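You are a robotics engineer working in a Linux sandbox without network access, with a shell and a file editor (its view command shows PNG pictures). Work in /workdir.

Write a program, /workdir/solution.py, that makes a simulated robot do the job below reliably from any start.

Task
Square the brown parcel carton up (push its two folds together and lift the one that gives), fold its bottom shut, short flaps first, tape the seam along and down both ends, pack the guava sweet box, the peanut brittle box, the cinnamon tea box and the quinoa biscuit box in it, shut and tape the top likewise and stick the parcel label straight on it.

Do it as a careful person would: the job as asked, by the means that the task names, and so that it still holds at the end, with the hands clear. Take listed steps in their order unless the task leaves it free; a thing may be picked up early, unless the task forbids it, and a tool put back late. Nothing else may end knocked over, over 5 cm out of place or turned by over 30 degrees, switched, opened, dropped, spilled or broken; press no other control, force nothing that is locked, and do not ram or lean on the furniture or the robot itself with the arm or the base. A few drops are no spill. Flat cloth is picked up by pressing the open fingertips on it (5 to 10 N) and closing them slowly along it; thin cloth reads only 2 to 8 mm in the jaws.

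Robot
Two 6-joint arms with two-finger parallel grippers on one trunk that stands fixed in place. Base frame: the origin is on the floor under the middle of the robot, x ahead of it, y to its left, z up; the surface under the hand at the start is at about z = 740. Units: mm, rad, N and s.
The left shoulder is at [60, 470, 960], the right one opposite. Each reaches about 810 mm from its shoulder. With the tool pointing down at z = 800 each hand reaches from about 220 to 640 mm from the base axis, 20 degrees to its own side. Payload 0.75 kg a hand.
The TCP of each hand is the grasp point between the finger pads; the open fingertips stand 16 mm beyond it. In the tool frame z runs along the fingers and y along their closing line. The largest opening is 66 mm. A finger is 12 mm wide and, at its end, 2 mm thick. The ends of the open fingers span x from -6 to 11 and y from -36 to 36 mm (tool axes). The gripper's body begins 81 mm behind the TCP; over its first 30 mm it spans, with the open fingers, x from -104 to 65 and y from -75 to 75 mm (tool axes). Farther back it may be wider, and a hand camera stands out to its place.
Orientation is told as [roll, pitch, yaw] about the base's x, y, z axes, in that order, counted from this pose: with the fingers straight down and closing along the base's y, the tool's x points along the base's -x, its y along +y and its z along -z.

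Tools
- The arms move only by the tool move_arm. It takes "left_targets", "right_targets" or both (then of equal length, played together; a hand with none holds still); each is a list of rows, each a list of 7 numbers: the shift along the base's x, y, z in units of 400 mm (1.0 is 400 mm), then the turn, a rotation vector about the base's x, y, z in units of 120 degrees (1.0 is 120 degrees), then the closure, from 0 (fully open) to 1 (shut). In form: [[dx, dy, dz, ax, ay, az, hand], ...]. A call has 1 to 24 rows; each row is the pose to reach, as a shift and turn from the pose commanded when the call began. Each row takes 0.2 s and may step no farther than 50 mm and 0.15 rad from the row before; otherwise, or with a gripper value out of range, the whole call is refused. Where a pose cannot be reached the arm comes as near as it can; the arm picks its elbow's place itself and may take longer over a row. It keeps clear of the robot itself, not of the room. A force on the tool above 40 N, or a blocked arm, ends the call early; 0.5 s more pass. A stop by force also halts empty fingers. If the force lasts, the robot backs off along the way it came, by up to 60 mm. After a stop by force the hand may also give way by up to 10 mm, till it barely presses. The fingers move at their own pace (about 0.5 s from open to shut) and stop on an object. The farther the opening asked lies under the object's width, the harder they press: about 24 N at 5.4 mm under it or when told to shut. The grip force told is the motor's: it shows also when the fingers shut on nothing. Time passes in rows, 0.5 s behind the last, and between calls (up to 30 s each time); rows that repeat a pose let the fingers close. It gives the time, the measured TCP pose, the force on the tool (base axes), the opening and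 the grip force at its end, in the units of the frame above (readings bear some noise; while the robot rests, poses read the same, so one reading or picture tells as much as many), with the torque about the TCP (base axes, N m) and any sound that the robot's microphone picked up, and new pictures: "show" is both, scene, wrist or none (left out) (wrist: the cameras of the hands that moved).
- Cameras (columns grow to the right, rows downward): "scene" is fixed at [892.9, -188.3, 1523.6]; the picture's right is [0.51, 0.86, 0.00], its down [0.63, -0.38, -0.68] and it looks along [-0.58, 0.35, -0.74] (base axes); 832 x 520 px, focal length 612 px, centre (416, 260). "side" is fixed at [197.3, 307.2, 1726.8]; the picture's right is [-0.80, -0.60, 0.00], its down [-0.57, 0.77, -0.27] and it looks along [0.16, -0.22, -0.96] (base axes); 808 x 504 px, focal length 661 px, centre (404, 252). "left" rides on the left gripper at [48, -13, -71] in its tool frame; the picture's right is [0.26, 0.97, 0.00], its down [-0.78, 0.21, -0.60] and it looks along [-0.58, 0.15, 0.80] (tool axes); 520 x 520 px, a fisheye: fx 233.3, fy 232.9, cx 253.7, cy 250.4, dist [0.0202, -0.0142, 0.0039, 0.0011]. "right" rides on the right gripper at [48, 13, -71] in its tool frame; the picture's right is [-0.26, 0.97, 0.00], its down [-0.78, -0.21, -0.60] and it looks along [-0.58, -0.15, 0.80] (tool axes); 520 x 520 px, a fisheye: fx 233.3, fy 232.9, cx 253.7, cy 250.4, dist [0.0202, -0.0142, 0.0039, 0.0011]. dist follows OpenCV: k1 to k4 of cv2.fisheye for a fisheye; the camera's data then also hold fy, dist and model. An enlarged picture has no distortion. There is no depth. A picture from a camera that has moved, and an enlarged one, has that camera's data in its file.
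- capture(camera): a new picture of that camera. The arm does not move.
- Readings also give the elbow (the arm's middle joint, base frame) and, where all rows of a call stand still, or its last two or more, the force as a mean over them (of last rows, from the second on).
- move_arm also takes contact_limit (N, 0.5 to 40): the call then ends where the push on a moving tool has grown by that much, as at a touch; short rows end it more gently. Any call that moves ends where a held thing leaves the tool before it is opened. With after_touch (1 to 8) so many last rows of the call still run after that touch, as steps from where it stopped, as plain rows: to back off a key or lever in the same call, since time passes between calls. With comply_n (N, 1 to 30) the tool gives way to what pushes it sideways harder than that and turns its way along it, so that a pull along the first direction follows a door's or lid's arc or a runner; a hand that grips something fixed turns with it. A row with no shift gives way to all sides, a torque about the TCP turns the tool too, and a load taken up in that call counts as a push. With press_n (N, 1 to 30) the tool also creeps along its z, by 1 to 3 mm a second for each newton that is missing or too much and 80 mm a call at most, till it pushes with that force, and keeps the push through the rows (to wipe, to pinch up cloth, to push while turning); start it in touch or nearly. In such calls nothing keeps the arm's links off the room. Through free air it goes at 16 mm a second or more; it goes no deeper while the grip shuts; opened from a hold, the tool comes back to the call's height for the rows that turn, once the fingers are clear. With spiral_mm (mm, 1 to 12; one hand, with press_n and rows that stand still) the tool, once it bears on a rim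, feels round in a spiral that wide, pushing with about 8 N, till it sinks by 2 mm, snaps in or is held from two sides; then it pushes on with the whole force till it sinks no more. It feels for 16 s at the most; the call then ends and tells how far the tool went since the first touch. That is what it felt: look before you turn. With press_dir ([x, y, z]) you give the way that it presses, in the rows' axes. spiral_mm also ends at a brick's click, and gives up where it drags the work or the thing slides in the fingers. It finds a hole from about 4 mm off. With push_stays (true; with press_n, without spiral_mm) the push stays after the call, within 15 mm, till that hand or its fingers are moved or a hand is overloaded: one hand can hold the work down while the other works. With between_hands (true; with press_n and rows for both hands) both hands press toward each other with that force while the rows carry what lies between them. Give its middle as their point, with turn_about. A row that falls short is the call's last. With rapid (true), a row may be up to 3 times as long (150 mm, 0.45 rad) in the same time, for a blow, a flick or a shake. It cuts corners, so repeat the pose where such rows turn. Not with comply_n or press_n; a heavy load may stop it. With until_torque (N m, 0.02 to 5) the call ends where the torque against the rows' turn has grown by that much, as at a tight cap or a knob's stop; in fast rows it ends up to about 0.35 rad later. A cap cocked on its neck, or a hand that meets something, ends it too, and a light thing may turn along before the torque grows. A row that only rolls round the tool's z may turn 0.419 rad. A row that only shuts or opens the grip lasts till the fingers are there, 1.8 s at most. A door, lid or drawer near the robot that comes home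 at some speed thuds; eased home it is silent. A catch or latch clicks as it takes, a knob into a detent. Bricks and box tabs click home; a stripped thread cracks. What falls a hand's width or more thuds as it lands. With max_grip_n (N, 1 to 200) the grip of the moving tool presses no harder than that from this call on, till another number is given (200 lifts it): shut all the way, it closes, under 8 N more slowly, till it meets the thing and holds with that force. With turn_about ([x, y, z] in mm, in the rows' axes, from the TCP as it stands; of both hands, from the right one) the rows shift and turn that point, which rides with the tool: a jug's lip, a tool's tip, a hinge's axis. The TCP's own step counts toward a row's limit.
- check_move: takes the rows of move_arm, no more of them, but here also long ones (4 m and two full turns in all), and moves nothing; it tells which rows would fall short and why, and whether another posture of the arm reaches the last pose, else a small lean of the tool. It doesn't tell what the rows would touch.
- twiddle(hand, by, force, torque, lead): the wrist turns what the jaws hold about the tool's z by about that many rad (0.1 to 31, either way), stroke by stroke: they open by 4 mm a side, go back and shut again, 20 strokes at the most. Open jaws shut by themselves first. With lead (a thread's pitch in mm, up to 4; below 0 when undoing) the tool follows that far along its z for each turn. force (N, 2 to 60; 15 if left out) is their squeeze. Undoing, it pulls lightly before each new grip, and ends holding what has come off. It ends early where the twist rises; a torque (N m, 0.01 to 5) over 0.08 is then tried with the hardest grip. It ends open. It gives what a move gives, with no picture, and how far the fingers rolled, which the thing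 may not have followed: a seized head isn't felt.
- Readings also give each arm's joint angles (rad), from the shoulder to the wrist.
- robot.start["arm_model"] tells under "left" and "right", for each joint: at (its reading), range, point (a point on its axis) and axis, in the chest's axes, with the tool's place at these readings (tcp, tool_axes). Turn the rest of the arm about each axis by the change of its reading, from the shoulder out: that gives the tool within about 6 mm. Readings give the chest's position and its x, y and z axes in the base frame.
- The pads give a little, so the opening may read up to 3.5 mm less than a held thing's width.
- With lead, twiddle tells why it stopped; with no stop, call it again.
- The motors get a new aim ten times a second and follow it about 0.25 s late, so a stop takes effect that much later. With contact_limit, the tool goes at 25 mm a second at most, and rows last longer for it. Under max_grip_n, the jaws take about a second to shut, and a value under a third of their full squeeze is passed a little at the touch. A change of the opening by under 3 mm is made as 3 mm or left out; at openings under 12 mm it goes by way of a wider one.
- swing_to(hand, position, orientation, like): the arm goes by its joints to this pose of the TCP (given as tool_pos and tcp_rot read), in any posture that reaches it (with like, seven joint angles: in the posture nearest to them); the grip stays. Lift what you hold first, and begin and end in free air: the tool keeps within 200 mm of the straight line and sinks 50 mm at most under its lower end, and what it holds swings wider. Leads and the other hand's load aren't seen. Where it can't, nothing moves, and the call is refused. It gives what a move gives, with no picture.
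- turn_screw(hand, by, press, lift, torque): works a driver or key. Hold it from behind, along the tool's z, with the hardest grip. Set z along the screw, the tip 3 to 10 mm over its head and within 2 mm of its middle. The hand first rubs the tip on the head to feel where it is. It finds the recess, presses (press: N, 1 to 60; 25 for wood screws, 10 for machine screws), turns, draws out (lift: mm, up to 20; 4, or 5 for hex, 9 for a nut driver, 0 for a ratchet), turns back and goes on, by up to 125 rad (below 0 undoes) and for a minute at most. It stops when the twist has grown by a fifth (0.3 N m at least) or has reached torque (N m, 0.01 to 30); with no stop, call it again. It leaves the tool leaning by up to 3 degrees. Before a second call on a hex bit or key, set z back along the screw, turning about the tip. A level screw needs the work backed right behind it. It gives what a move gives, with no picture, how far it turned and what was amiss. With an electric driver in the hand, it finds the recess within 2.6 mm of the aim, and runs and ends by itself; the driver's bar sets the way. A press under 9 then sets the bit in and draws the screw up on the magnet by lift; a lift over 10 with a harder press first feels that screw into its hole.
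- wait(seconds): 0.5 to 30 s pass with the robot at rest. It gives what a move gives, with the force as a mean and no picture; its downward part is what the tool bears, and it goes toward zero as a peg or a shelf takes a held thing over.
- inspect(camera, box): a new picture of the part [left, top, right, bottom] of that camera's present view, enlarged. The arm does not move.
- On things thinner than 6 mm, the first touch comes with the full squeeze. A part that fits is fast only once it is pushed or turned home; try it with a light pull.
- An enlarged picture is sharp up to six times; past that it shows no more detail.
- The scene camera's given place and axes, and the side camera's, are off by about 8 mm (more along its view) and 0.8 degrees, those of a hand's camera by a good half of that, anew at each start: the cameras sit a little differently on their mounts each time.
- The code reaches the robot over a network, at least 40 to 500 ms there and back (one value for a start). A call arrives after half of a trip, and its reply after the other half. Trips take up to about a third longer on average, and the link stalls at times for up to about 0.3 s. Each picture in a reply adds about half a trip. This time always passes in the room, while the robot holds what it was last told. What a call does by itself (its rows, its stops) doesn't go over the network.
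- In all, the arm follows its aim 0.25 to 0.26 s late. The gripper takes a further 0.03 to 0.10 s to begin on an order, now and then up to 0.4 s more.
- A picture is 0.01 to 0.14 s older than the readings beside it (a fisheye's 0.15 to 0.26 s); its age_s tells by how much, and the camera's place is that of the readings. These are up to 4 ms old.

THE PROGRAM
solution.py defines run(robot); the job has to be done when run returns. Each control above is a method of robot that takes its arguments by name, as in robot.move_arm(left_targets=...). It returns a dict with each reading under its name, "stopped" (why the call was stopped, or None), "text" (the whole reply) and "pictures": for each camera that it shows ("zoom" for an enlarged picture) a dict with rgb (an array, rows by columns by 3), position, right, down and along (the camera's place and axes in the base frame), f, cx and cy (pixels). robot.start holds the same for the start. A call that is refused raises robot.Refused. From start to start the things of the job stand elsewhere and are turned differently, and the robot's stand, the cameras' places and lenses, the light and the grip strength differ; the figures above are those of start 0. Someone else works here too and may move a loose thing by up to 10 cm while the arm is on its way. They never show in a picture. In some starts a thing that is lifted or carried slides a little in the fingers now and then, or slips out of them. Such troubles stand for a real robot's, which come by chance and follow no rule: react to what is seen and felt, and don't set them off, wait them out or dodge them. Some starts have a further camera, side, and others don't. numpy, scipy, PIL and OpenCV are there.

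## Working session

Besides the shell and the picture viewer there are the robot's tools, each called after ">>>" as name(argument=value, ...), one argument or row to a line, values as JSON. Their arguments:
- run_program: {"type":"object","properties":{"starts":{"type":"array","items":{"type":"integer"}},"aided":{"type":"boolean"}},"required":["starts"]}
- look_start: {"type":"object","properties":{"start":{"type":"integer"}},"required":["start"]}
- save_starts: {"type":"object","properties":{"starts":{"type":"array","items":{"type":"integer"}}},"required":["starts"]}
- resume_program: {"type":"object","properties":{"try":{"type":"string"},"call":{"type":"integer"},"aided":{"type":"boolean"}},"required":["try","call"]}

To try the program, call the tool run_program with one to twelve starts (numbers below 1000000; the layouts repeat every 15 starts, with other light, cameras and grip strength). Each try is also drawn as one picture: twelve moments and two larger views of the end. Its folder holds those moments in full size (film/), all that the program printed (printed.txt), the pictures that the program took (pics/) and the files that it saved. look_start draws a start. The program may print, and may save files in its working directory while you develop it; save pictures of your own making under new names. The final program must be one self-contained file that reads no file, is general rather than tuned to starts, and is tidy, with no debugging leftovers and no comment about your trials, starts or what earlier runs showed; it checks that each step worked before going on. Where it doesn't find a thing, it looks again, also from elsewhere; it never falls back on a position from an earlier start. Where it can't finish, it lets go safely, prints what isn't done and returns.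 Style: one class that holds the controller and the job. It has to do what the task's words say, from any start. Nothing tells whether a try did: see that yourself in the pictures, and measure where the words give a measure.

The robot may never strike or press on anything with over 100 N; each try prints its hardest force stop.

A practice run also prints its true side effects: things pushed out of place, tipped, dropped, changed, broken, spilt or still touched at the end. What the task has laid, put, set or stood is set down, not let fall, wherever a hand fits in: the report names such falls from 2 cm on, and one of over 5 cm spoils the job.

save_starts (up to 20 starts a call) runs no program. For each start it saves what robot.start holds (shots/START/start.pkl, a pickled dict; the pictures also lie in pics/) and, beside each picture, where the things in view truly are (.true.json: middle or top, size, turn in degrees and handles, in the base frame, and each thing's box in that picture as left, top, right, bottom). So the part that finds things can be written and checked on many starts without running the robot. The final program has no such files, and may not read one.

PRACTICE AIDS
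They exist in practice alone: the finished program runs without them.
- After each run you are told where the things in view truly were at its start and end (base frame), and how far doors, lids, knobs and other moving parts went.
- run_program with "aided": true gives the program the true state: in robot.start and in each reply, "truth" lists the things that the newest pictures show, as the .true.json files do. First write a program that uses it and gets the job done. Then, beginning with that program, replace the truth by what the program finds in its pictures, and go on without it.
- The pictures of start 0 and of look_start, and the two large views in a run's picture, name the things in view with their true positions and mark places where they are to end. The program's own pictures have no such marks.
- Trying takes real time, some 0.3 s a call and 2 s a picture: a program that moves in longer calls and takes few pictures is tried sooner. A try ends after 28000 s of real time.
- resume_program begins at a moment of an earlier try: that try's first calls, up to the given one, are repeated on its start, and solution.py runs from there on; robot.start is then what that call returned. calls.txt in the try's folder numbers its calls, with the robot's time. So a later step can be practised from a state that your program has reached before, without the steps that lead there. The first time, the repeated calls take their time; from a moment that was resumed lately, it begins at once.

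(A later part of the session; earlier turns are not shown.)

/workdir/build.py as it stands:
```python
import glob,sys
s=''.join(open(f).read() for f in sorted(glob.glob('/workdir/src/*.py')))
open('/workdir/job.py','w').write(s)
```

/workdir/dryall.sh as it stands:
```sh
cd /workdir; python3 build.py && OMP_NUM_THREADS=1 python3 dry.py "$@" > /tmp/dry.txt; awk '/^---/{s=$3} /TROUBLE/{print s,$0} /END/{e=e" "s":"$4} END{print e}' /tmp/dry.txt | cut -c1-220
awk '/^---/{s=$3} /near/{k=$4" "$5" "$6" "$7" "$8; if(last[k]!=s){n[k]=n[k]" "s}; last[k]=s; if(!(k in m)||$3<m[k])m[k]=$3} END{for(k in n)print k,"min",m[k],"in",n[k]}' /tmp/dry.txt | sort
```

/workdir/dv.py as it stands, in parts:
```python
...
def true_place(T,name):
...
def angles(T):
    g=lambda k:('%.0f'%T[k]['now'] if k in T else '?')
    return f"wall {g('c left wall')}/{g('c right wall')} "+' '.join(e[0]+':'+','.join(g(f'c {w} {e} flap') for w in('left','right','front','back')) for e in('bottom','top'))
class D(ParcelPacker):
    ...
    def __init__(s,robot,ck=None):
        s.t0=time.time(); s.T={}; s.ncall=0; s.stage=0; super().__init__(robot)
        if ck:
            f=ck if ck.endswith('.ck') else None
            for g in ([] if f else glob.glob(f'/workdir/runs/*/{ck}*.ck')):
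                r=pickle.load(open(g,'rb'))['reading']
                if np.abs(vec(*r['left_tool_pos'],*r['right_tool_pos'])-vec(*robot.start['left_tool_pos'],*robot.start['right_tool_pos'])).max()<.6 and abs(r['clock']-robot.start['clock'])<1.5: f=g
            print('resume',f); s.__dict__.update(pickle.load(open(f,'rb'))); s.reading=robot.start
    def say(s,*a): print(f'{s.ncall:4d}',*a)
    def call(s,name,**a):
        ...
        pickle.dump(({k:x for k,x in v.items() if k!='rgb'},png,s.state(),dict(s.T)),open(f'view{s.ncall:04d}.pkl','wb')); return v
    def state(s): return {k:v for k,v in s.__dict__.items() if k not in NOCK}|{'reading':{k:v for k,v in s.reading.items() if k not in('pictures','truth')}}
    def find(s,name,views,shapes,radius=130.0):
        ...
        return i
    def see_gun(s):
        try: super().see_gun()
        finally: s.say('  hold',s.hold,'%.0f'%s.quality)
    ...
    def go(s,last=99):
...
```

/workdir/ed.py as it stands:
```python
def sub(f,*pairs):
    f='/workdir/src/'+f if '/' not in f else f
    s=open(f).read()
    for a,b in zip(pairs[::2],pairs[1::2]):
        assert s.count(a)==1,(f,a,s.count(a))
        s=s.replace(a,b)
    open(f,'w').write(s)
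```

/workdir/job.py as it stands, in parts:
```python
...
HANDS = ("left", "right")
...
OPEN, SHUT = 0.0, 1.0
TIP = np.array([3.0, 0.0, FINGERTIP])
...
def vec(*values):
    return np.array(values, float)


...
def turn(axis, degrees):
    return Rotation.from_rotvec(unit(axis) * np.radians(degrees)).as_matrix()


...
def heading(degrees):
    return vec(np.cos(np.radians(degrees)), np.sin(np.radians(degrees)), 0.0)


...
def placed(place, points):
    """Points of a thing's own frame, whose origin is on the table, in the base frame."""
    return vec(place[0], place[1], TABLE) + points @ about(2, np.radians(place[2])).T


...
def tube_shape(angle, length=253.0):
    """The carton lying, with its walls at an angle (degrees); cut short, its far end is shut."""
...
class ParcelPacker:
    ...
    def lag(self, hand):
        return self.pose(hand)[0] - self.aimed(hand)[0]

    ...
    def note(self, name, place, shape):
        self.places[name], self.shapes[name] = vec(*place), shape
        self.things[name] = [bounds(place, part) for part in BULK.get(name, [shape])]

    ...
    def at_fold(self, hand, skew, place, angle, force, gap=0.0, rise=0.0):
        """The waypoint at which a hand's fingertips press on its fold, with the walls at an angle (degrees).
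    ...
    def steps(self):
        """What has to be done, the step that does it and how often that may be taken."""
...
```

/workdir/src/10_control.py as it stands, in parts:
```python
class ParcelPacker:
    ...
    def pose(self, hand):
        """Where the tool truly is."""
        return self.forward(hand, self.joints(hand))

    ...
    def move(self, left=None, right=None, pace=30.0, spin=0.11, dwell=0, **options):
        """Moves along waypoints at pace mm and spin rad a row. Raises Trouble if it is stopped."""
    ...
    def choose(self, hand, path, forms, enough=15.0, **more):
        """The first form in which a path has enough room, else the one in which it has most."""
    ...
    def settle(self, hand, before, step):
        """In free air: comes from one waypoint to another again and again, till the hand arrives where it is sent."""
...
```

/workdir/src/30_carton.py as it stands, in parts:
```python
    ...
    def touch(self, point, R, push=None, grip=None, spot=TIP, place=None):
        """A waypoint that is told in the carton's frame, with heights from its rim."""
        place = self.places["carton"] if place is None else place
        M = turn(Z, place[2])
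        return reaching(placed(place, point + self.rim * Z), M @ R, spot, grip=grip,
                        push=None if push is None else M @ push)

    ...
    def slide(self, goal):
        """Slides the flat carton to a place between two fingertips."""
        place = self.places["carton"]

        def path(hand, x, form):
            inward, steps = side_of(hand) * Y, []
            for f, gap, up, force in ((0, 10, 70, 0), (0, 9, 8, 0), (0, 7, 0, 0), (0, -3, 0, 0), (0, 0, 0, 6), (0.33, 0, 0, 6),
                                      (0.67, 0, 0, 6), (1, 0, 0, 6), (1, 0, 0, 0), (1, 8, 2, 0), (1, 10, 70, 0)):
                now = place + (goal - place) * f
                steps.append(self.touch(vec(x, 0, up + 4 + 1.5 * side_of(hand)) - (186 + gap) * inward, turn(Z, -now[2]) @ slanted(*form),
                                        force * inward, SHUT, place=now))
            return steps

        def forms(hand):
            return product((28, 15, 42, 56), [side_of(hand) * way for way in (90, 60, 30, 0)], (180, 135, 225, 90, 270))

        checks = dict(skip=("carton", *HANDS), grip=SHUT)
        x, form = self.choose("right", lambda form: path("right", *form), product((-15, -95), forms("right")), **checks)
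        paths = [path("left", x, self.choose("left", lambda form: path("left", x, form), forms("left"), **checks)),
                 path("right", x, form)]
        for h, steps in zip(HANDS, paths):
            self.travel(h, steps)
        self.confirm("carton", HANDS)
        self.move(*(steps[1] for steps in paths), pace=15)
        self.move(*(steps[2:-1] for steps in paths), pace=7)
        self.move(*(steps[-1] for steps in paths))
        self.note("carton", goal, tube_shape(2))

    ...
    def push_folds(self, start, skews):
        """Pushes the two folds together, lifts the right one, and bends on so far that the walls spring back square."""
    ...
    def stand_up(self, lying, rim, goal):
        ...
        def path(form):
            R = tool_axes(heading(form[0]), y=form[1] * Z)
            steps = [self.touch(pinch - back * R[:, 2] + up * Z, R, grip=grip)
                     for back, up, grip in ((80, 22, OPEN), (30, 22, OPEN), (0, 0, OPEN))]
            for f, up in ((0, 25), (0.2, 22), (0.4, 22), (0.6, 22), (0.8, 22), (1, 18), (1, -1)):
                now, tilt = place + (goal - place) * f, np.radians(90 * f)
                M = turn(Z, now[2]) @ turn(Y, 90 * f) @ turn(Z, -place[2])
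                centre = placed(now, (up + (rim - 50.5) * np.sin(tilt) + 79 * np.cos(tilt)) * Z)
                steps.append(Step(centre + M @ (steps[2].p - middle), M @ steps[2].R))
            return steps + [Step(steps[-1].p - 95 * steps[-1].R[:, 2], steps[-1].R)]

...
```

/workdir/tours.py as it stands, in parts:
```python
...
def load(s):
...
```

```bash
cd /workdir && python3 - <<'EOF'
from ed import sub
sub('30_carton.py','''        """Slides the flat carton to a place between two fingertips."""
        place = self.places["carton"]

        def path(hand, x, form):
''','''        """Slides the flat carton between two fingertips to a place, or half the way if they have no room for more."""
        place = self.places["carton"]

        def path(hand, share, x, form):
''','now = place + (goal - place) * f\n                steps.append(self.touch(vec(x, 0, up + 4','now = place + (goal - place) * f * share\n                steps.append(self.touch(vec(x, 0, up + 4',
'''        x, form = self.choose("right", lambda form: path("right", *form), product((-15, -95), forms("right")), **checks)
        paths = [path("left", x, self.choose("left", lambda form: path("left", x, form), forms("left"), **checks)),
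                 path("right", x, form)]
''','''        share, x, form = self.choose("right", lambda form: path("right", *form),
                                     product((1, 0.5), (-15, -95), forms("right")), 8.0, **checks)
        paths = [path("left", share, x, self.choose("left", lambda form: path("left", share, x, form), forms("left"), **checks)),
                 path("right", share, x, form)]
''','self.note("carton", goal, tube_shape(2))','self.note("carton", place + (goal - place) * share, tube_shape(2))')
sub('/workdir/dry.py',"d.go()\n","d.go(int(os.environ.get('LAST',99)))\n")
sub('/workdir/dv.py',"    def see_gun(s):","    def slide(s,g): s.say('  slide',s.places['carton'],g); super().slide(g)\n    def push_folds(s,a,k): s.say('  folds',s.places['carton'],a,k); super().push_folds(a,k)\n    def see_gun(s):")
EOF
time LAST=3 bash dryall.sh; grep -E "^---|  slide|  folds" /tmp/dry.txt | awk '/^---/{printf "\n%s ",$3;next}{$1="";printf "%s;",$0}'
```

```text
 0:3 1:3 2:3 3:3 4:3 5:3 6:3 7:3 8:3 9:3 10:3 11:3 12:3 13:3 14:3
background left push_folds 998  min 5 in  2
background left push_folds 999  min 6 in  2
background left travel 616  min 5 in  2
gun left push_folds 998  min 6 in  5
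gun left push_folds 999  min 5 in  5
peanut brittle box right both min 7 in  9 14
peanut brittle box right settle min 7 in  9 14
quinoa biscuit box right both min 7 in  5
quinoa biscuit box right settle min 7 in  5
reach left stand_up 1040  min 6 in  7 14
stand left stand_up 1034  min 5 in  1 2 5 7 8 9 10 11 12
stand left travel 616  min 5 in  1 2 5 6 7 8 9 10 11 12

0  slide [452.4 220.5 33.8] [410. 260. -35.]; slide [431.2 240.2 -0.6] [410. 245. -35.]; folds [410. 245. -35.] 2 (-30, 0);
1  slide [449.5 281.6 -0.7] [395. 275. -25.]; slide [422.2 278.3 -12.9] [395. 275. -25.]; folds [395. 275. -25.] 2 (30, -30);
2  slide [382.2 232.5 -3.5] [395. 245. -25.]; folds [395. 245. -25.] 2 (-30, -30);
3  slide [479.1 174.6 -12.2] [450. 215. -15.]; folds [450. 215. -15.] 2 (0, 0);
4  slide [461.4 252.2 -19.1] [395. 305. -35.]; slide [428.2 278.6 -27.1] [410. 275. -35.]; folds [410. 275. -35.] 2 (30, 0);
5  slide [452.3 313. 17.3] [395. 305. -35.]; folds [423.7 309. -8.9] 2 (-30, 0);
6  slide [406. 254.6 31.3] [430. 230. 5.]; folds [430. 230. 5.] 2 (30, -30);
7  slide [421.8 207.3 38.3] [410. 215. 5.]; folds [410. 215. 5.] 2 (30, -30);
8  slide [485.6 203.9 -29.8] [430. 200. -25.]; folds [430. 200. -25.] 2 (-30, 30);
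9  slide [470.9 184.3 4. ] [395. 230. 5.]; folds [395. 230. 5.] 2 (30, 0);
10  slide [535.4 228.8 -5.9] [410. 245. -15.]; folds [410. 245. -15.] 2 (-30, 0);
11  slide [375. 219. 2.1] [395. 230. -25.]; folds [395. 230. -25.] 2 (30, -30);
12  slide [518.8 242. -7.2] [395. 245. -15.]; folds [395. 245. -15.] 2 (-30, 0);
13  folds [451.6 160.8 -25. ] 2 (30, 30);
14  folds [430.3 189. 2.3] 2 (30, 30);
real	0m35.982s
user	1m9.626s
sys	0m0.197s
```

```bash
cd /workdir && python3 - <<'EOF'
from ed import sub
sub('30_carton.py','((80, 22, OPEN), (30, 22, OPEN), (0, 0, OPEN))','((80, 27, OPEN), (25, 26, OPEN), (0, 0, OPEN))')
EOF
python3 build.py; cat > lg.sh <<'EOF'
# lg.sh run [grep pattern for moves]
cd /workdir/runs; for d in $1_start*; do echo "--- $d"; if [ -z "$2" ]; then sed -n '9,$p' $d/log.txt | cut -c1-170; else grep -E "$2" $d/moves.txt | sed 's/  */ /g; s/\[ /[/g; s/ w 0.0//g' | cut -c1-200; fi; done
EOF
```

```text
(no output)
```

>>> run_program(
  starts=[0,2,5,11],
  aided=true,
)

```text
start 0: the program ran to its end; ended at 238 s after 88 calls; force stops 0; side effects: none; picture: runs/057_start0/film.png
truly, at the start (base frame, mm): guava sweet box middle [348.0, -59.0, 768.0], turned -92.0 degrees; brown parcel carton inside top [374.0, 258.0, 818.0], turned -56.0 degrees; peanut brittle box middle [344.0, -171.0, 766.0], turned -92.0 degrees; cinnamon tea box middle [434.0, -62.0, 769.0], turned -92.0 degrees; quinoa biscuit box middle [430.0, -174.0, 767.0], turned -92.0 degrees; parcel label middle [548.0, -21.0, 815.0], turned -96.0 degrees; brown parcel carton left top flap middle [462.0, 359.0, 748.0], turned to 0.0 degrees (shut 90.0, open 0.0); brown parcel carton left wall middle [391.0, 312.0, 748.0], turned to 2.0 degrees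 (shut 90.0, open 0.0); brown parcel carton front top flap middle [485.0, 332.0, 742.0], turned to 0.0 degrees (shut 90.0, open 0.0); goods board middle [389.0, -116.0, 744.0], turned -92.0 degrees; brown parcel carton left bottom flap middle [321.0, 265.0, 748.0], turned to 0.0 degrees (shut 90.0, open 0.0); brown parcel carton front bottom flap middle [337.0, 234.0, 742.0], turned to 0.0 degrees (shut 90.0, open 0.0); brown parcel carton back top flap middle [568.0, 207.0, 751.0], turned to 0.0 degrees (shut 90.0, open 0.0); brown parcel carton back wall middle [494.0, 158.0, 751.0], turned to 178.0 degrees (shut 90.0, open 0.0); red tape gun middle [452.0, 592.0, 769.0], turned -2.0 degrees; brown parcel carton back bottom flap middle [420.0, 109.0, 751.0], turned to 0.0 degrees (shut 90.0, open 0.0)
truly, at the end (base frame, mm): brown parcel carton middle [390.0, 232.0, 742.0], turned -127.0 degrees; guava sweet box middle [348.0, -59.0, 768.0], turned -92.0 degrees; brown parcel carton inside top [354.0, 259.0, 818.0], turned -127.0 degrees; peanut brittle box middle [344.0, -171.0, 766.0], turned -92.0 degrees; cinnamon tea box middle [434.0, -62.0, 769.0], turned -92.0 degrees; quinoa biscuit box middle [430.0, -174.0, 767.0], turned -92.0 degrees; parcel label middle [548.0, -21.0, 815.0], turned -96.0 degrees; brown parcel carton back bottom flap middle [311.0, 275.0, 895.0], turned to 0.4 degrees (shut 90.0, open 0.0); brown parcel carton back wall middle [382.0, 222.0, 895.0], turned to 95.0 degrees (shut 90.0, open 0.0); brown parcel carton left bottom flap middle [385.0, 367.0, 819.0], turned to 0.0 degrees (shut 90.0, open 0.0); brown parcel carton right bottom flap middle [251.0, 188.0, 818.0], turned to -0.0 degrees (shut 90.0, open 0.0); brown parcel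 carton front bottom flap middle [319.0, 285.0, 742.0], turned to 0.0 degrees (shut 90.0, open 0.0); brown parcel carton left wall middle [453.0, 316.0, 819.0], turned to 85.0 degrees (shut 90.0, open 0.0); brown parcel carton right wall middle [319.0, 137.0, 818.0], turned to 85.0 degrees (shut 90.0, open 0.0); brown parcel carton back top flap middle [453.0, 168.0, 895.0], turned to 0.0 degrees (shut 90.0, open 0.0); brown parcel carton left top flap middle [521.0, 265.0, 819.0], turned to 0.0 degrees (shut 90.0, open 0.0)
truly, parts that move: brown parcel carton left top flap turns from 90 (shut) to 0 (open) degrees: 0 at the start, 0 to 0 on the way, 0 at the end; brown parcel carton left wall turns from 90 (shut) to 0 (open) degrees: 2 at the start, 2 to 135 on the way, 85 at the end; brown parcel carton front top flap turns from 90 (shut) to 0 (open) degrees: 0 at the start, 0 to 0 on the way, 0 at the end; brown parcel carton left bottom flap turns from 90 (shut) to 0 (open) degrees: 0 at the start, 0 to 0 on the way, 0 at the end; brown parcel carton front bottom flap turns from 90 (shut) to 0 (open) degrees: 0 at the start, -0.1 to 0 on the way, 0 at the end; brown parcel carton back top flap turns from 90 (shut) to 0 (open) degrees: 0 at the start, 0 to 0 on the way, 0 at the end; brown parcel carton back wall turns from 90 (shut) to 0 (open) degrees: 178 at the start, 45 to 178 on the way, 95 at the end; brown parcel carton back bottom flap turns from 90 (shut) to 0 (open) degrees: 0 at the start, 0 to 0.4 on the way, 0.4 at the end
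  88 TROUBLE a move was cut short (out of reach) [('<lambda>', 1506), ('stand_up', 1032), ('travel', 616)]
  88 FAILED stand it bottom up 
  88 END stage 2 t=238

start 2: the program ran to its end; ended at 190 s after 85 calls; force stops 0; side effects: none; picture: runs/057_start2/film.png
truly, at the start (base frame, mm): brown parcel carton middle [387.0, 307.0, 742.0], turned -94.0 degrees; guava sweet box middle [353.0, -47.0, 768.0], turned -91.0 degrees; brown parcel carton inside top [342.0, 310.0, 818.0], turned -94.0 degrees; peanut brittle box middle [352.0, -159.0, 766.0], turned -91.0 degrees; cinnamon tea box middle [439.0, -47.0, 769.0], turned -91.0 degrees; quinoa biscuit box middle [438.0, -159.0, 767.0], turned -91.0 degrees; parcel label middle [536.0, -27.0, 815.0], turned -91.0 degrees; brown parcel carton left bottom flap middle [304.0, 348.0, 748.0], turned to 0.0 degrees (shut 90.0, open 0.0); brown parcel carton left wall middle [389.0, 342.0, 748.0], turned to 2.0 degrees (shut 90.0, open 0.0); brown parcel carton front bottom flap middle [298.0, 313.0, 742.0], turned to 0.0 degrees (shut 90.0, open 0.0); brown parcel carton left top flap middle [474.0, 337.0, 748.0], turned to 0.0 degrees (shut 90.0, open 0.0); goods board middle [395.0, -103.0, 744.0], turned -91.0 degrees; brown parcel carton front top flap middle [475.0, 302.0, 742.0], turned to 0.0 degrees (shut 90.0, open 0.0); brown parcel carton right bottom flap middle [291.0, 128.0, 744.0], turned to -0.0 degrees (shut 90.0, open 0.0); brown parcel carton back bottom flap middle [289.0, 163.0, 751.0], turned to 0.0 degrees (shut 90.0, open 0.0); brown parcel carton back wall middle [378.0, 158.0, 751.0], turned to 178.0 degrees (shut 90.0, open 0.0)
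truly, at the end (base frame, mm): brown parcel carton middle [384.0, 212.0, 742.0], turned -116.0 degrees; guava sweet box middle [353.0, -47.0, 768.0], turned -91.0 degrees; brown parcel carton inside top [344.0, 232.0, 818.0], turned -116.0 degrees; peanut brittle box middle [352.0, -159.0, 766.0], turned -91.0 degrees; cinnamon tea box middle [439.0, -47.0, 769.0], turned -91.0 degrees; quinoa biscuit box middle [438.0, -159.0, 767.0], turned -91.0 degrees; parcel label middle [536.0, -27.0, 815.0], turned -91.0 degrees; brown parcel carton back bottom flap middle [299.0, 241.0, 895.0], turned to 0.0 degrees (shut 90.0, open 0.0); brown parcel carton right bottom flap middle [256.0, 144.0, 818.0], turned to -0.0 degrees (shut 90.0, open 0.0); brown parcel carton back wall middle [379.0, 202.0, 895.0], turned to 94.6 degrees (shut 90.0, open 0.0); brown parcel carton left bottom flap middle [354.0, 345.0, 819.0], turned to 0.0 degrees (shut 90.0, open 0.0); brown parcel carton front bottom flap middle [304.0, 251.0, 742.0], turned to 0.0 degrees (shut 90.0, open 0.0); brown parcel carton right wall middle [332.0, 107.0, 818.0], turned to 85.4 degrees (shut 90.0, open 0.0); brown parcel carton left wall middle [430.0, 308.0, 819.0], turned to 85.4 degrees (shut 90.0, open 0.0); brown parcel carton back top flap middle [459.0, 163.0, 895.0], turned to 0.0 degrees (shut 90.0, open 0.0); brown parcel carton right top flap middle [409.0, 69.0, 818.0], turned to -0.0 degrees (shut 90.0, open 0.0)
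truly, parts that move: brown parcel carton left bottom flap turns from 90 (shut) to 0 (open) degrees: 0 at the start, 0 to 0 on the way, 0 at the end; brown parcel carton left wall turns from 90 (shut) to 0 (open) degrees: 2 at the start, 2 to 135 on the way, 85.4 at the end; brown parcel carton front bottom flap turns from 90 (shut) to 0 (open) degrees: 0 at the start, 0 to 0 on the way, 0 at the end; brown parcel carton left top flap turns from 90 (shut) to 0 (open) degrees: 0 at the start, 0 to 0 on the way, 0 at the end; brown parcel carton front top flap turns from 90 (shut) to 0 (open) degrees: 0 at the start, 0 to 0.2 on the way, 0.2 at the end; brown parcel carton right bottom flap turns from 90 (shut) to 0 (open) degrees: -0 at the start, -0 to -0 on the way, -0 at the end; brown parcel carton back bottom flap turns from 90 (shut) to 0 (open) degrees: 0 at the start, 0 to 0 on the way, 0 at the end; brown parcel carton back wall turns from 90 (shut) to 0 (open) degrees: 178 at the start, 45 to 178 on the way, 94.6 at the end
  85 TROUBLE a move was cut short (out of reach) [('<lambda>', 1506), ('stand_up', 1032), ('travel', 616)]
  85 FAILED stand it bottom up 
  85 END stage 2 t=190

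start 5: the program ran to its end; ended at 199 s after 89 calls; force stops 0; side effects: none; picture: runs/057_start5/film.png
truly, at the start (base frame, mm): guava sweet box middle [405.0, -127.0, 768.0], turned 81.0 degrees; brown parcel carton inside top [388.0, 371.0, 818.0], turned -73.0 degrees; peanut brittle box middle [423.0, -16.0, 766.0], turned 81.0 degrees; cinnamon tea box middle [320.0, -113.0, 769.0], turned 81.0 degrees; quinoa biscuit box middle [338.0, -3.0, 767.0], turned 81.0 degrees; parcel label middle [544.0, 32.0, 815.0], turned -77.0 degrees; goods board middle [371.0, -65.0, 744.0], turned 81.0 degrees; brown parcel carton right bottom flap middle [404.0, 183.0, 744.0], turned to -0.0 degrees (shut 90.0, open 0.0); brown parcel carton back bottom flap middle [390.0, 215.0, 751.0], turned to 0.0 degrees (shut 90.0, open 0.0); brown parcel carton left bottom flap middle [339.0, 393.0, 748.0], turned to 0.0 degrees (shut 90.0, open 0.0); brown parcel carton front bottom flap middle [345.0, 358.0, 742.0], turned to 0.0 degrees (shut 90.0, open 0.0); label feeder middle [569.0, 38.0, 777.0], turned -77.0 degrees; brown parcel carton left wall middle [420.0, 418.0, 748.0], turned to 2.0 degrees (shut 90.0, open 0.0); brown parcel carton right wall middle [485.0, 208.0, 744.0], turned to 2.0 degrees (shut 90.0, open 0.0); brown parcel carton back wall middle [475.0, 241.0, 751.0], turned to 178.0 degrees (shut 90.0, open 0.0); brown parcel carton left top flap middle [501.0, 443.0, 748.0], turned to 0.0 degrees (shut 90.0, open 0.0)
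truly, at the end (base frame, mm): guava sweet box middle [405.0, -127.0, 768.0], turned 81.0 degrees; peanut brittle box middle [423.0, -16.0, 766.0], turned 81.0 degrees; cinnamon tea box middle [320.0, -113.0, 769.0], turned 81.0 degrees; quinoa biscuit box middle [338.0, -3.0, 767.0], turned 81.0 degrees; parcel label middle [544.0, 32.0, 815.0], turned -77.0 degrees; brown parcel carton back bottom flap middle [294.0, 259.0, 894.0], turned to 0.0 degrees (shut 90.0, open 0.0); brown parcel carton right bottom flap middle [255.0, 166.0, 817.0], turned to 0.1 degrees (shut 90.0, open 0.0); brown parcel carton back wall middle [375.0, 222.0, 894.0], turned to 98.2 degrees (shut 90.0, open 0.0); brown parcel carton left bottom flap middle [349.0, 369.0, 818.0], turned to 0.0 degrees (shut 90.0, open 0.0); brown parcel carton front bottom flap middle [303.0, 279.0, 742.0], turned to 0.0 degrees (shut 90.0, open 0.0); brown parcel carton right wall middle [332.0, 130.0, 818.0], turned to 81.8 degrees (shut 90.0, open 0.0); brown parcel carton left wall middle [426.0, 334.0, 818.0], turned to 81.8 degrees (shut 90.0, open 0.0); brown parcel carton back top flap middle [456.0, 185.0, 894.0], turned to 0.0 degrees (shut 90.0, open 0.0); brown parcel carton right top flap middle [410.0, 95.0, 817.0], turned to 0.0 degrees (shut 90.0, open 0.0); brown parcel carton left top flap middle [503.0, 298.0, 818.0], turned to 0.0 degrees (shut 90.0, open 0.0); brown parcel carton front top flap middle [464.0, 204.0, 742.0], turned to 0.4 degrees (shut 90.0, open 0.0)
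truly, parts that move: brown parcel carton right bottom flap turns from 90 (shut) to 0 (open) degrees: -0 at the start, -0 to 0.1 on the way, 0.1 at the end; brown parcel carton back bottom flap turns from 90 (shut) to 0 (open) degrees: 0 at the start, 0 to 0 on the way, 0 at the end; brown parcel carton left bottom flap turns from 90 (shut) to 0 (open) degrees: 0 at the start, 0 to 0 on the way, 0 at the end; brown parcel carton front bottom flap turns from 90 (shut) to 0 (open) degrees: 0 at the start, 0 to 0 on the way, 0 at the end; brown parcel carton left wall turns from 90 (shut) to 0 (open) degrees: 2 at the start, 2 to 135 on the way, 81.8 at the end; brown parcel carton right wall turns from 90 (shut) to 0 (open) degrees: 2 at the start, 2 to 135 on the way, 81.8 at the end; brown parcel carton back wall turns from 90 (shut) to 0 (open) degrees: 178 at the start, 45 to 178 on the way, 98.2 at the end; brown parcel carton left top flap turns from 90 (shut) to 0 (open) degrees: 0 at the start, 0 to 0 on the way, 0 at the end
  89 TROUBLE a move was cut short (out of reach) [('<lambda>', 1506), ('stand_up', 1032), ('travel', 616)]
  89 FAILED stand it bottom up 
  89 END stage 2 t=199

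start 11: the program ran to its end; ended at 513 s after 213 calls; force stops 0; side effects: none; picture: runs/057_start11/film.png
truly, at the start (base frame, mm): brown parcel carton middle [372.0, 294.0, 742.0], turned -88.0 degrees; guava sweet box middle [328.0, -54.0, 768.0], turned -89.0 degrees; brown parcel carton inside top [328.0, 292.0, 818.0], turned -88.0 degrees; peanut brittle box middle [331.0, -166.0, 766.0], turned -89.0 degrees; cinnamon tea box middle [414.0, -52.0, 769.0], turned -89.0 degrees; quinoa biscuit box middle [417.0, -164.0, 767.0], turned -89.0 degrees; parcel label middle [533.0, -31.0, 815.0], turned -110.0 degrees; brown parcel carton left top flap middle [456.0, 332.0, 748.0], turned to 0.0 degrees (shut 90.0, open 0.0); brown parcel carton left wall middle [371.0, 329.0, 748.0], turned to 2.0 degrees (shut 90.0, open 0.0); brown parcel carton front top flap middle [461.0, 297.0, 742.0], turned to 0.0 degrees (shut 90.0, open 0.0); goods board middle [373.0, -109.0, 744.0], turned -89.0 degrees; brown parcel carton left bottom flap middle [286.0, 326.0, 748.0], turned to 0.0 degrees (shut 90.0, open 0.0); brown parcel carton back bottom flap middle [289.0, 141.0, 751.0], turned to 0.0 degrees (shut 90.0, open 0.0); brown parcel carton front bottom flap middle [283.0, 291.0, 742.0], turned to 0.0 degrees (shut 90.0, open 0.0); brown parcel carton back wall middle [378.0, 144.0, 751.0], turned to 178.0 degrees (shut 90.0, open 0.0); brown parcel carton back top flap middle [466.0, 147.0, 751.0], turned to 0.0 degrees (shut 90.0, open 0.0)
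truly, at the end (base frame, mm): brown parcel carton middle [321.0, 209.0, 866.0], turned -107.0 degrees; guava sweet box middle [328.0, -54.0, 768.0], turned -89.0 degrees; brown parcel carton inside top [394.0, 186.0, 911.0], turned -107.0 degrees; peanut brittle box middle [331.0, -166.0, 766.0], turned -89.0 degrees; cinnamon tea box middle [414.0, -52.0, 769.0], turned -89.0 degrees; quinoa biscuit box middle [417.0, -164.0, 767.0], turned -89.0 degrees; parcel label middle [533.0, -31.0, 815.0], turned -110.0 degrees; brown parcel carton left bottom flap middle [416.0, 263.0, 940.0], turned to 44.5 degrees (shut 90.0, open 0.0); brown parcel carton right bottom flap middle [370.0, 100.0, 939.0], turned to 46.5 degrees (shut 90.0, open 0.0); brown parcel carton back bottom flap middle [465.0, 152.0, 955.0], turned to -1.5 degrees (shut 90.0, open 0.0); brown parcel carton front bottom flap middle [320.0, 209.0, 955.0], turned to -1.5 degrees (shut 90.0, open 0.0); brown parcel carton left wall middle [426.0, 288.0, 866.0], turned to 85.4 degrees (shut 90.0, open 0.0); brown parcel carton right wall middle [359.0, 74.0, 866.0], turned to 85.4 degrees (shut 90.0, open 0.0); brown parcel carton back wall middle [464.0, 153.0, 866.0], turned to 94.6 degrees (shut 90.0, open 0.0); brown parcel carton left top flap middle [426.0, 288.0, 782.0], turned to 0.0 degrees (shut 90.0, open 0.0); brown parcel carton right top flap middle [359.0, 74.0, 782.0], turned to 0.2 degrees (shut 90.0, open 0.0)
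truly, parts that move: brown parcel carton left top flap turns from 90 (shut) to 0 (open) degrees: 0 at the start, 0 to 0 on the way, 0 at the end; brown parcel carton left wall turns from 90 (shut) to 0 (open) degrees: 2 at the start, 2 to 135 on the way, 85.4 at the end; brown parcel carton front top flap turns from 90 (shut) to 0 (open) degrees: 0 at the start, 0 to 1.3 on the way, 0.4 at the end; brown parcel carton left bottom flap turns from 90 (shut) to 0 (open) degrees: 0 at the start, -1.3 to 88 on the way, 44.5 at the end; brown parcel carton back bottom flap turns from 90 (shut) to 0 (open) degrees: 0 at the start, -1.7 to 1.4 on the way, -1.5 at the end; brown parcel carton front bottom flap turns from 90 (shut) to 0 (open) degrees: 0 at the start, -1.5 to 0 on the way, -1.5 at the end; brown parcel carton back wall turns from 90 (shut) to 0 (open) degrees: 178 at the start, 45 to 178 on the way, 94.6 at the end; brown parcel carton back top flap turns from 90 (shut) to 0 (open) degrees: 0 at the start, 0 to 13.1 on the way, 12.6 at the end
  57 TROUBLE the folds do not give [('square', 935), ('push_folds', 76), ('push_folds', 1004)]
  89 TROUBLE the folds do not give [('square', 935), ('push_folds', 76), ('push_folds', 1004)]
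 213 FAILED crease the bottom's left flap it does not come out right
 213 END stage 4 t=513
```

```bash
cd /workdir && bash lg.sh 057 | grep -v " conf \|== " | sed 's/ b:.*t:.*//' | awk '/start11/{f=1} f||/---|folds|slide|TROU/' ; bash lg.sh 057 "settle|push_folds|both" | awk '/start[25]$/{f=0} /start(0|11)$/{f=1} f' | sed 's/ F \[[^]]*\]//g' | head -52
```

```text
--- 057_start0
  34   slide [453.5 222.   34. ] [410. 260. -35.]
  48   slide [431.  242.   -0.8] [410. 260. -35.]
  60   folds [411.8 262.5 -36.8] 2 (-30, 0)
  88 TROUBLE a move was cut short (out of reach) [('<lambda>', 1506), ('stand_up', 1032), ('travel', 616)]
--- 057_start11
  34   loca carton 0 [374.  217.    2.5] moved [-0.5  0.2  0.4] err [-1.  -2.   0.4] q76 s98 wall 2/2
  34   slide [374.  217.    2.5] [395. 290.   5.]
  47   loca carton 0 [395.  289.2   5.1] moved [ 0.  -0.8  0.1] err [-1.  -1.3  0. ] q75 s98 wall 2/2
  47   folds [395.  289.2   5.1] 2 (30, -30)
  57 TROUBLE the folds do not give [('square', 935), ('push_folds', 76), ('push_folds', 1004)]
  67   loca carton 0 [399.8 243.5   6.6] moved [  4.8 -45.8   1.5] err [-0.6 -3.7  0. ] q74 s98 wall 2/2
  67   slide [399.8 243.5   6.6] [395. 290.   5.]
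  78   loca carton 0 [394.5 290.8   7.5] moved [-0.5  0.8  2.5] err [-1.3 -1.1  0.7] q77 s98 wall 2/2
  78   folds [394.5 290.8   7.5] 2 (30, -30)
  89 TROUBLE the folds do not give [('square', 935), ('push_folds', 76), ('push_folds', 1004)]
 100   loca carton 0 [402.2 246.2   8.1] moved [  7.8 -44.5   0.6] err [-0.8 -3.2  0.2] q75 s95 wall 2/2
 100   slide [402.2 246.2   8.1] [395. 290.   5.]
 111   loca carton 0 [398.2 286.2   6. ] moved [ 3.2 -3.8  1. ] err [-0.8 -1.4  0.4] q75 s95 wall 2/2
 111   slide [398.2 286.2   6. ] [395. 290.   5.]
 122   loca carton 0 [398. 273.  10.] moved [  3. -17.   5.] err [-1.  -0.4  0.1] q74 s98 wall 2/2
 122   slide [398. 273.  10.] [395. 290.   5.]
 133   loca carton 0 [397.  289.    6.9] moved [ 2.  -1.   1.9] err [-1.8 -0.4  0.6] q76 s98 wall 2/2
 133   folds [397.  289.    6.9] 2 (30, -30)
 155   loca carton 5 [403.2 247.5   6.4] moved [  2.5 -10.8  -0.5] err [ 0.1 -1.6 -0. ] q75 s98 wall 87/87
 159   loca carton 0 [402.7 251.5   6.1] moved [-0.5  4.  -0.2] err [-0.4  2.4 -0.3] q77 s98 wall 87/87
 174   loca carton 1 [416.8 262.5 -11.2] moved [1.8 4.5 0.8] err [ 1.   0.8 -0.6] q64 s98 wall 86/86
 178   loca carton 0 [417.5 263.  -10.6] moved [0.8 0.5 0.6] err [1.8 1.3 0.1] q62 s98 wall 86/86
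 189   loca carton 1 [415.8 263.  -10.6] moved [-1.8  0.   0. ] err [-0.8 -0.5  0.4] q66 s97 wall 87/87
 193   loca carton 0 [415.8 264.  -10.8] moved [ 0.   1.  -0.1] err [-0.8  0.5  0.3] q66 s97 wall 87/87
 201   loca carton 0 [412.  235.5 -13.2] moved [ -3.8 -28.5  -2.5] err [ 1.5 -0.5 -0.6] q60 s97 wall 85/85
 209   loca carton 0 [403.8 207.  -15.5] moved [ -8.2 -28.5  -2.2] err [ 1.7 -0.2 -0.5] q63 s97 wall 85/85
 213 FAILED crease the bottom's left flap it does not come out right
 213 END stage 4 t=513
--- 057_start2
  34   loca carton 0 [380.8 232.8  -3.6] moved [ 1.5  1.5 -0.4] err [-1.4  0.3 -0.1] q78 s98 wall 2/2
  34   slide [380.8 232.8  -3.6] [395. 245. -25.]
  46   loca carton 0 [397.8 246.  -26. ] moved [ 2.8  1.  -1. ] err [-0.4  0.7 -0.1] q76 s98 wall 2/2
  46   slide [397.8 246.  -26. ] [395. 245. -25.]
  57   loca carton 0 [395.2 246.8 -26. ] moved [ 0.2  1.8 -1. ] err [-2.1  0.1  0.1] q75 s98 wall 2/2
  57   folds [395.2 246.8 -26. ] 2 (-30, -30)
  78   loca carton 5 [381.2 208.6 -25.5] moved [ -0.5 -10.2   0.5] err [-0.1  1.4  0.5] q69 s98 wall 85/85
  82   loca carton 0 [382.9 209.1 -26.5] moved [ 1.8  0.5 -1. ] err [ 1.7  1.9 -0.5] q70 s98 wall 85/85
  85 TROUBLE a move was cut short (out of reach) [('<lambda>', 1506), ('stand_up', 1032), ('travel', 616)]
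  85 FAILED stand it bottom up 
  85 END stage 2 t=190
--- 057_start5
  34   loca carton 0 [449.2 312.8  17.9] moved [-3.2 -0.5  0.9] err [-3.1 -0.2  0.6] q81 s99 wall 2/2
  34   slide [449.2 312.8  17.9] [395. 275. -25.]
  46   loca carton 0 [418.1 295.6  -1.1] moved [-4.   1.8  2.5] err [-3.3 -0.4  0.2] q80 s98 wall 2/2
  46   slide [418.1 295.6  -1.1] [395. 275. -25.]
  58   loca carton 0 [394.8 280.5 -25.1] moved [-0.2  5.5 -0.1] err [-2.8 -0.  -0.4] q78 s99 wall 2/2
  58   folds [394.8 280.5 -25.1] 2 (30, -30)
  81   loca carton 5 [375.3 230.9 -24. ] moved [ -6.2 -21.5   1.1] err [-4.1 -1.   0.8] q61 s98 wall 82/82
  85   loca carton 0 [375.3 230.9 -24. ] moved [0. 0. 0.] err [-4.  -1.   0.8] q57 s97 wall 82/82
  89 TROUBLE a move was cut short (out of reach) [('<lambda>', 1506), ('stand_up', 1032), ('travel', 616)]
  89 FAILED stand it bottom up 
  89 END stage 2 t=199
--- 057_start0
66 settle 627 | r [0.8 -193.9 9.3] lag [0.7 -0.9 0.2] 
67 push_folds 998 | l [-0. 196. 9.9] lag [-0.1 0.6 1.4] 
68 push_folds 999 | l [-0.2 181.8 2.2] lag [-0.3 2.4 1.7] 
69 both 992 | l [0. 180.2 2.8] lag [-0.1 -0.3 2.2] | r [-1.4 -191. 30.8] lag [-1.5 1. -1.9] 
70 both 992 | l [0.3 151.6 2.1] lag [0.3 -1.1 1.6] | r [1.2 -177.6 112.3] lag [1.2 0.7 1.4] 
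71 both 992 | l [-0.3 76.9 13.2] lag [-0.2 -3.2 -0.2] | r [-0.4 -142.3 156.1] lag [-0.3 0.7 0.3] 
72 both 992 | l [0.8 46.3 107.9] lag [0.9 -9.5 2.6] | r [2.8 -141.2 155.8] lag [2.7 1.8 -0. ] 
73 both 992 | l [-2.7 16. 172.7] lag [-3. 11. 2.5] | r [-2.6 -142.5 155.4] lag [-2.6 0.5 -0.4] 
74 both 992 | l [2.1 58.2 90.5] lag [2.2 -5.5 2.9] | r [3.9 -140.1 156.4] lag [3.8 2.8 0.5] 
75 both 992 | l [1.8 75.8 1.7] lag [1.8 -5.2 1.2] | r [3.6 -140.2 156.2] lag [3.5 2.8 0.3] 
76 both 992 | l [0. 115.4 52.1] lag [0.1 -0.6 1.6] | r [-1.3 -178.2 204.6] lag [-1.2 -0.2 -1.2] 
--- 057_start11
52 settle 627 | r [2.5 -194.6 9.8] lag [2.5 -0.1 0.7] 
53 settle 627 | r [-1.1 -195.2 8.9] lag [-1.1 -0.6 -0.2] 
54 push_folds 998 | l [-0.2 196.4 8.7] lag [-0.2 1. 0.2] 
55 push_folds 999 | l [2.1 184.4 1.2] lag [2. 4.9 0.7] 
56 both 992 | l [-5.7 157.6 2.8] lag [-5.1 -22.6 2. ] | r [-38. -158.1 43.9] lag [-37.6 34.9 10.9] 
57 both 992 | l [-0.9 145.6 2.6] lag [-0.7 -7. 2. ] | r [-18.7 -167.1 110.7] lag [-18.3 12.3 -0.2] 
83 settle 627 | r [1. -195.9 11.9] lag [1. -1.4 1.3] 
84 settle 627 | r [0.4 -196. 9.1] lag [0.4 -1.5 -1.5] 
85 settle 627 | r [-0.6 -194.8 9.9] lag [-0.5 -0.3 -0.7] 
86 push_folds 998 | l [1.2 196.9 8.9] lag [1.2 1.4 0.4] 
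87 push_folds 999 | l [2.3 185.3 0.7] lag [2.2 5.7 0.2] 
88 both 992 | l [-3.9 160.5 3. ] lag [-3.3 -19.8 2.3] | r [-38.8 -152.8 45.5] lag [-38.3 40.1 10.9] 
89 both 992 | l [1. 146.3 2.7] lag [1.1 -6.2 2.1] | r [-18. -164.9 112.5] lag [-17.5 14.5 0. ] 
138 settle 627 | r [2.6 -194.7 10.5] lag [2.6 -0.3 2.9] 
139 settle 627 | r [-0.8 -196. 6. ] lag [-0.8 -1.4 -1.5] 
140 settle 627 | r [-1. -193.1 8.6] lag [-1. 1.3 1. ] 
141 settle 627 | r [0. -195.1 6.8] lag [0. -0.6 -0.7] 
142 push_folds 998 | l [0.5 195.7 8.7] lag [0.5 0.2 0.2] 
143 push_folds 999 | l [2. 184.2 0.6] lag [1.8 4.7 0.1] 
144 both 992 | l [1.4 183. 1.6] lag [1.3 2.3 1. ] | r [1.4 -191.7 32.6] lag [1.4 1.7 1.3] 
145 both 992 | l [2.1 153.7 1.2] lag [1.9 1.1 0.7] | r [-5.3 -175. 111.4] lag [-5.2 4.4 2.1] 
146 both 992 | l [0.3 78.8 13.7] lag [0.3 -1.2 0.4] | r [-5.3 -139.9 152.6] lag [-5.1 3.2 -1.6] 
147 both 992 | l [-0.1 50.4 107.8] lag [-0. -5.3 2.5] | r [-10.8 -135.5 152.5] lag [-10.4 7.6 -1.8] 
148 both 992 | l [3.9 12.2 171.4] lag [3.6 7.2 1.1] | r [4.8 -147.3 153.2] lag [4.8 -4.3 -1.1] 
149 both 992 | l [0.1 60.8 88.5] lag [0.1 -2.8 0.9] | r [-10. -135.6 153.4] lag [-9.7 7.5 -0.9] 
150 both 992 | l [1.5 78.8 1.4] lag [1.6 -2.1 0.9] | r [-8.3 -137.7 152.5] lag [-7.9 5.4 -1.7] 
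151 both 992 | l [1.1 115.8 51.2] lag [1.1 -0.2 0.7] | r [-3.7 -176.6 202.9] lag [-3.5 1.5 -1.2] 
```

```bash
cd /workdir && python3 - <<'EOF'
from ed import sub
sub('/workdir/dv.py',"f=ck if ck.endswith('.ck') else None","f=ck if ck.endswith(('.ck','.pkl')) else None",
"s.__dict__.update(pickle.load(open(f,'rb'))); s.reading","st=pickle.load(open(f,'rb')); s.__dict__.update(st[2] if f.endswith('pkl') else st); s.reading",
"    def state(s):","""    def peek(s,tag,save=False):
        r=s.call('capture',camera='scene'); t=true_place(s.T,'carton'); o=''
        if t is not None:
            M=turn(Z,-t[2])
            for h in HANDS: p,R=s.pose(h); o+=f' {h[0]} {M@(p+R@TIP-placed(t,s.rim*Z))}'
        s.say(tag,t,angles(s.T),o)
        if save: cv2.imwrite(f'{tag}.png',r['pictures']['scene']['rgb'][...,::-1])
    def state(s):""")
EOF
ls runs/057_start11/view005*; cat > solution.py <<'EOF'
import sys; sys.path.insert(0,'/workdir')
from dv import *
def run(robot):
    d=D(robot,'/workdir/runs/057_start11/view0051.pkl'); skews=(30,-30)
    place=d.places['carton']-6*heading(d.places['carton'][2]+90)
    def way(h,*poses): return [d.at_fold(h,skews[h=='right'],place,*p) for p in poses]
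    def both(*poses,**o): d.move(*(way(h,*poses) for h in HANDS),**o)
    def C(): 
        T=d.T; return [ (k[2:],T[k]['centre'][2]) for k in T if k in('c back wall','c')]
    d.settle('right',*way('right',(2,0,0,20),(2,0))); d.peek('set')
    d.move(way('left',(2,0,13,8)),pace=15); d.move(way('left',(2,0,12),(2,0,-3)),pace=3,dwell=2); d.peek('touch')
    for p in((2,4),(2,8),(2,12),(2,16),(4,16),(6,16),(11,16)):
        both(p,pace=3,dwell=2); d.peek(str(p)); print(C(),d.lag('right'))
        if np.abs(d.lag('right')).max()>20: break
EOF
```

```text
runs/057_start11/view0050.pkl
runs/057_start11/view0051.pkl
```

>>> resume_program(
  try="057_start11",
  call=51,
  aided=true,
)

```text
start 11: the program ran to its end; ended at 149 s after 23 calls; force stops 0; side effects: parcel is still touched; parcel back is still touched; parcel left is still touched; picture: runs/058_start11/film.png
truly, at the start (base frame, mm): brown parcel carton middle [372.0, 294.0, 742.0], turned -88.0 degrees; guava sweet box middle [328.0, -54.0, 768.0], turned -89.0 degrees; brown parcel carton inside top [328.0, 292.0, 818.0], turned -88.0 degrees; peanut brittle box middle [331.0, -166.0, 766.0], turned -89.0 degrees; cinnamon tea box middle [414.0, -52.0, 769.0], turned -89.0 degrees; quinoa biscuit box middle [417.0, -164.0, 767.0], turned -89.0 degrees; parcel label middle [533.0, -31.0, 815.0], turned -110.0 degrees; brown parcel carton left top flap middle [456.0, 332.0, 748.0], turned to 0.0 degrees (shut 90.0, open 0.0); brown parcel carton left wall middle [371.0, 329.0, 748.0], turned to 2.0 degrees (shut 90.0, open 0.0); brown parcel carton front top flap middle [461.0, 297.0, 742.0], turned to 0.0 degrees (shut 90.0, open 0.0); goods board middle [373.0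, -109.0, 744.0], turned -89.0 degrees; brown parcel carton left bottom flap middle [286.0, 326.0, 748.0], turned to 0.0 degrees (shut 90.0, open 0.0); brown parcel carton back bottom flap middle [289.0, 141.0, 751.0], turned to 0.0 degrees (shut 90.0, open 0.0); brown parcel carton front bottom flap middle [283.0, 291.0, 742.0], turned to 0.0 degrees (shut 90.0, open 0.0); brown parcel carton back wall middle [378.0, 144.0, 751.0], turned to 178.0 degrees (shut 90.0, open 0.0); brown parcel carton back top flap middle [466.0, 147.0, 751.0], turned to 0.0 degrees (shut 90.0, open 0.0)
truly, at the end (base frame, mm): guava sweet box middle [328.0, -54.0, 768.0], turned -89.0 degrees; brown parcel carton inside top [346.0, 352.0, 819.0], turned -84.0 degrees; peanut brittle box middle [331.0, -166.0, 766.0], turned -89.0 degrees; cinnamon tea box middle [414.0, -52.0, 769.0], turned -89.0 degrees; quinoa biscuit box middle [417.0, -164.0, 767.0], turned -89.0 degrees; parcel label middle [533.0, -31.0, 815.0], turned -110.0 degrees; brown parcel carton left wall middle [386.0, 394.0, 763.0], turned to 12.6 degrees (shut 90.0, open 0.0); brown parcel carton right wall middle [408.0, 174.0, 758.0], turned to 12.6 degrees (shut 90.0, open 0.0); brown parcel carton left bottom flap middle [302.0, 386.0, 763.0], turned to 0.4 degrees (shut 90.0, open 0.0); brown parcel carton left top flap middle [471.0, 402.0, 763.0], turned to 0.0 degrees (shut 90.0, open 0.0); brown parcel carton back wall middle [404.0, 211.0, 778.0], turned to 167.4 degrees (shut 90.0, open 0.0); brown parcel carton right bottom flap middle [323.0, 166.0, 757.0], turned to -0.1 degrees (shut 90.0, open 0.0); brown parcel carton front bottom flap middle [302.0, 348.0, 743.0], turned to -0.0 degrees (shut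 90.0, open 0.0); brown parcel carton back top flap middle [493.0, 220.0, 778.0], turned to 0.0 degrees (shut 90.0, open 0.0); brown parcel carton back bottom flap middle [316.0, 202.0, 778.0], turned to -0.2 degrees (shut 90.0, open 0.0); brown parcel carton front top flap middle [478.0, 366.0, 743.0], turned to 0.3 degrees (shut 90.0, open 0.0)
truly, parts that move: brown parcel carton left top flap turns from 90 (shut) to 0 (open) degrees: 0 at the start, 0 to 0 on the way, 0 at the end; brown parcel carton left wall turns from 90 (shut) to 0 (open) degrees: 2 at the start, 2 to 12.6 on the way, 12.6 at the end; brown parcel carton front top flap turns from 90 (shut) to 0 (open) degrees: 0 at the start, 0 to 0.3 on the way, 0.3 at the end; brown parcel carton left bottom flap turns from 90 (shut) to 0 (open) degrees: 0 at the start, 0 to 0.4 on the way, 0.4 at the end; brown parcel carton back bottom flap turns from 90 (shut) to 0 (open) degrees: 0 at the start, -0.2 to 0 on the way, -0.2 at the end; brown parcel carton front bottom flap turns from 90 (shut) to 0 (open) degrees: 0 at the start, 0 to 0 on the way, -0 at the end; brown parcel carton back wall turns from 90 (shut) to 0 (open) degrees: 178 at the start, 167.4 to 178 on the way, 167.4 at the end; brown parcel carton back top flap turns from 90 (shut) to 0 (open) degrees: 0 at the start, 0 to 0 on the way, 0 at the end
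resume /workdir/runs/057_start11/view0051.pkl
  57 set [396.  290.6   5.1] wall 2/2 b:0,-0,-0,-0 t:0,?,?,0  l [ -2.6 194.8  53.4] r [  -1.3 -195.5    8.3]
  60 touch [397.1 283.3   5. ] wall 2/2 b:0,-0,-0,-0 t:0,?,0,0  l [  0.5 189.6   1. ] r [   2.3 -190.4    8.4]
  62 (2, 4) [396.7 283.3   5.7] wall 2/2 b:0,-0,-0,-0 t:0,?,0,0  l [  0.5 189.3   0.5] r [   0.9 -190.4    8.2]
[('back wall', 751.0)] [ 4.1 -1.7 -0.9]
  64 (2, 8) [396.9 284.2   5.9] wall 2/2 b:0,-0,-0,-0 t:0,?,0,0  l [  0.5 189.1   0.8] r [   1.2 -189.8    8.6]
[('back wall', 751.0)] [ 5.1 -0.1 -0.5]
  66 (2, 12) [398.3 283.8   5.8] wall 2/2 b:0,-0,-0,-0 t:0,?,0,0  l [  0.4 189.2   1.7] r [   1.4 -189.9    8.6]
[('back wall', 752.0)] [ 6.3 -0.7 -0.6]
  68 (2, 16) [397.8 283.8   6. ] wall 2/2 b:0,-0,-0,-0 t:0,?,0,0  l [  0.4 188.3   1.9] r [   1.2 -189.9    8.3]
[('back wall', 752.0)] [ 6.4 -0.6 -0.9]
  70 (4, 16) [396.8 283.5   5.8] wall 4/4 b:0,-0,-0,-0 t:0,?,0,0  l [  0.8 188.2   2.2] r [   0.8 -189.4   13. ]
[('back wall', 757.0)] [ 4.3 -0.7 -1.4]
  72 (6, 16) [397.  283.8   5.9] wall 7/7 b:0,-0,-0,-0 t:0,?,0,0  l [  0.7 187.8   2.2] r [   1.2 -189.2   19.7]
[('back wall', 763.0)] [ 5.1 -0.2  0. ]
  74 (11, 16) [397.1 284.    5.6] wall 13/13 b:0,-0,-0,-0 t:0,?,0,0  l [  0.6 186.8   2.7] r [   0.9 -188.    33.9]
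[('back wall', 778.0)] [4.  0.3 1.1]
```

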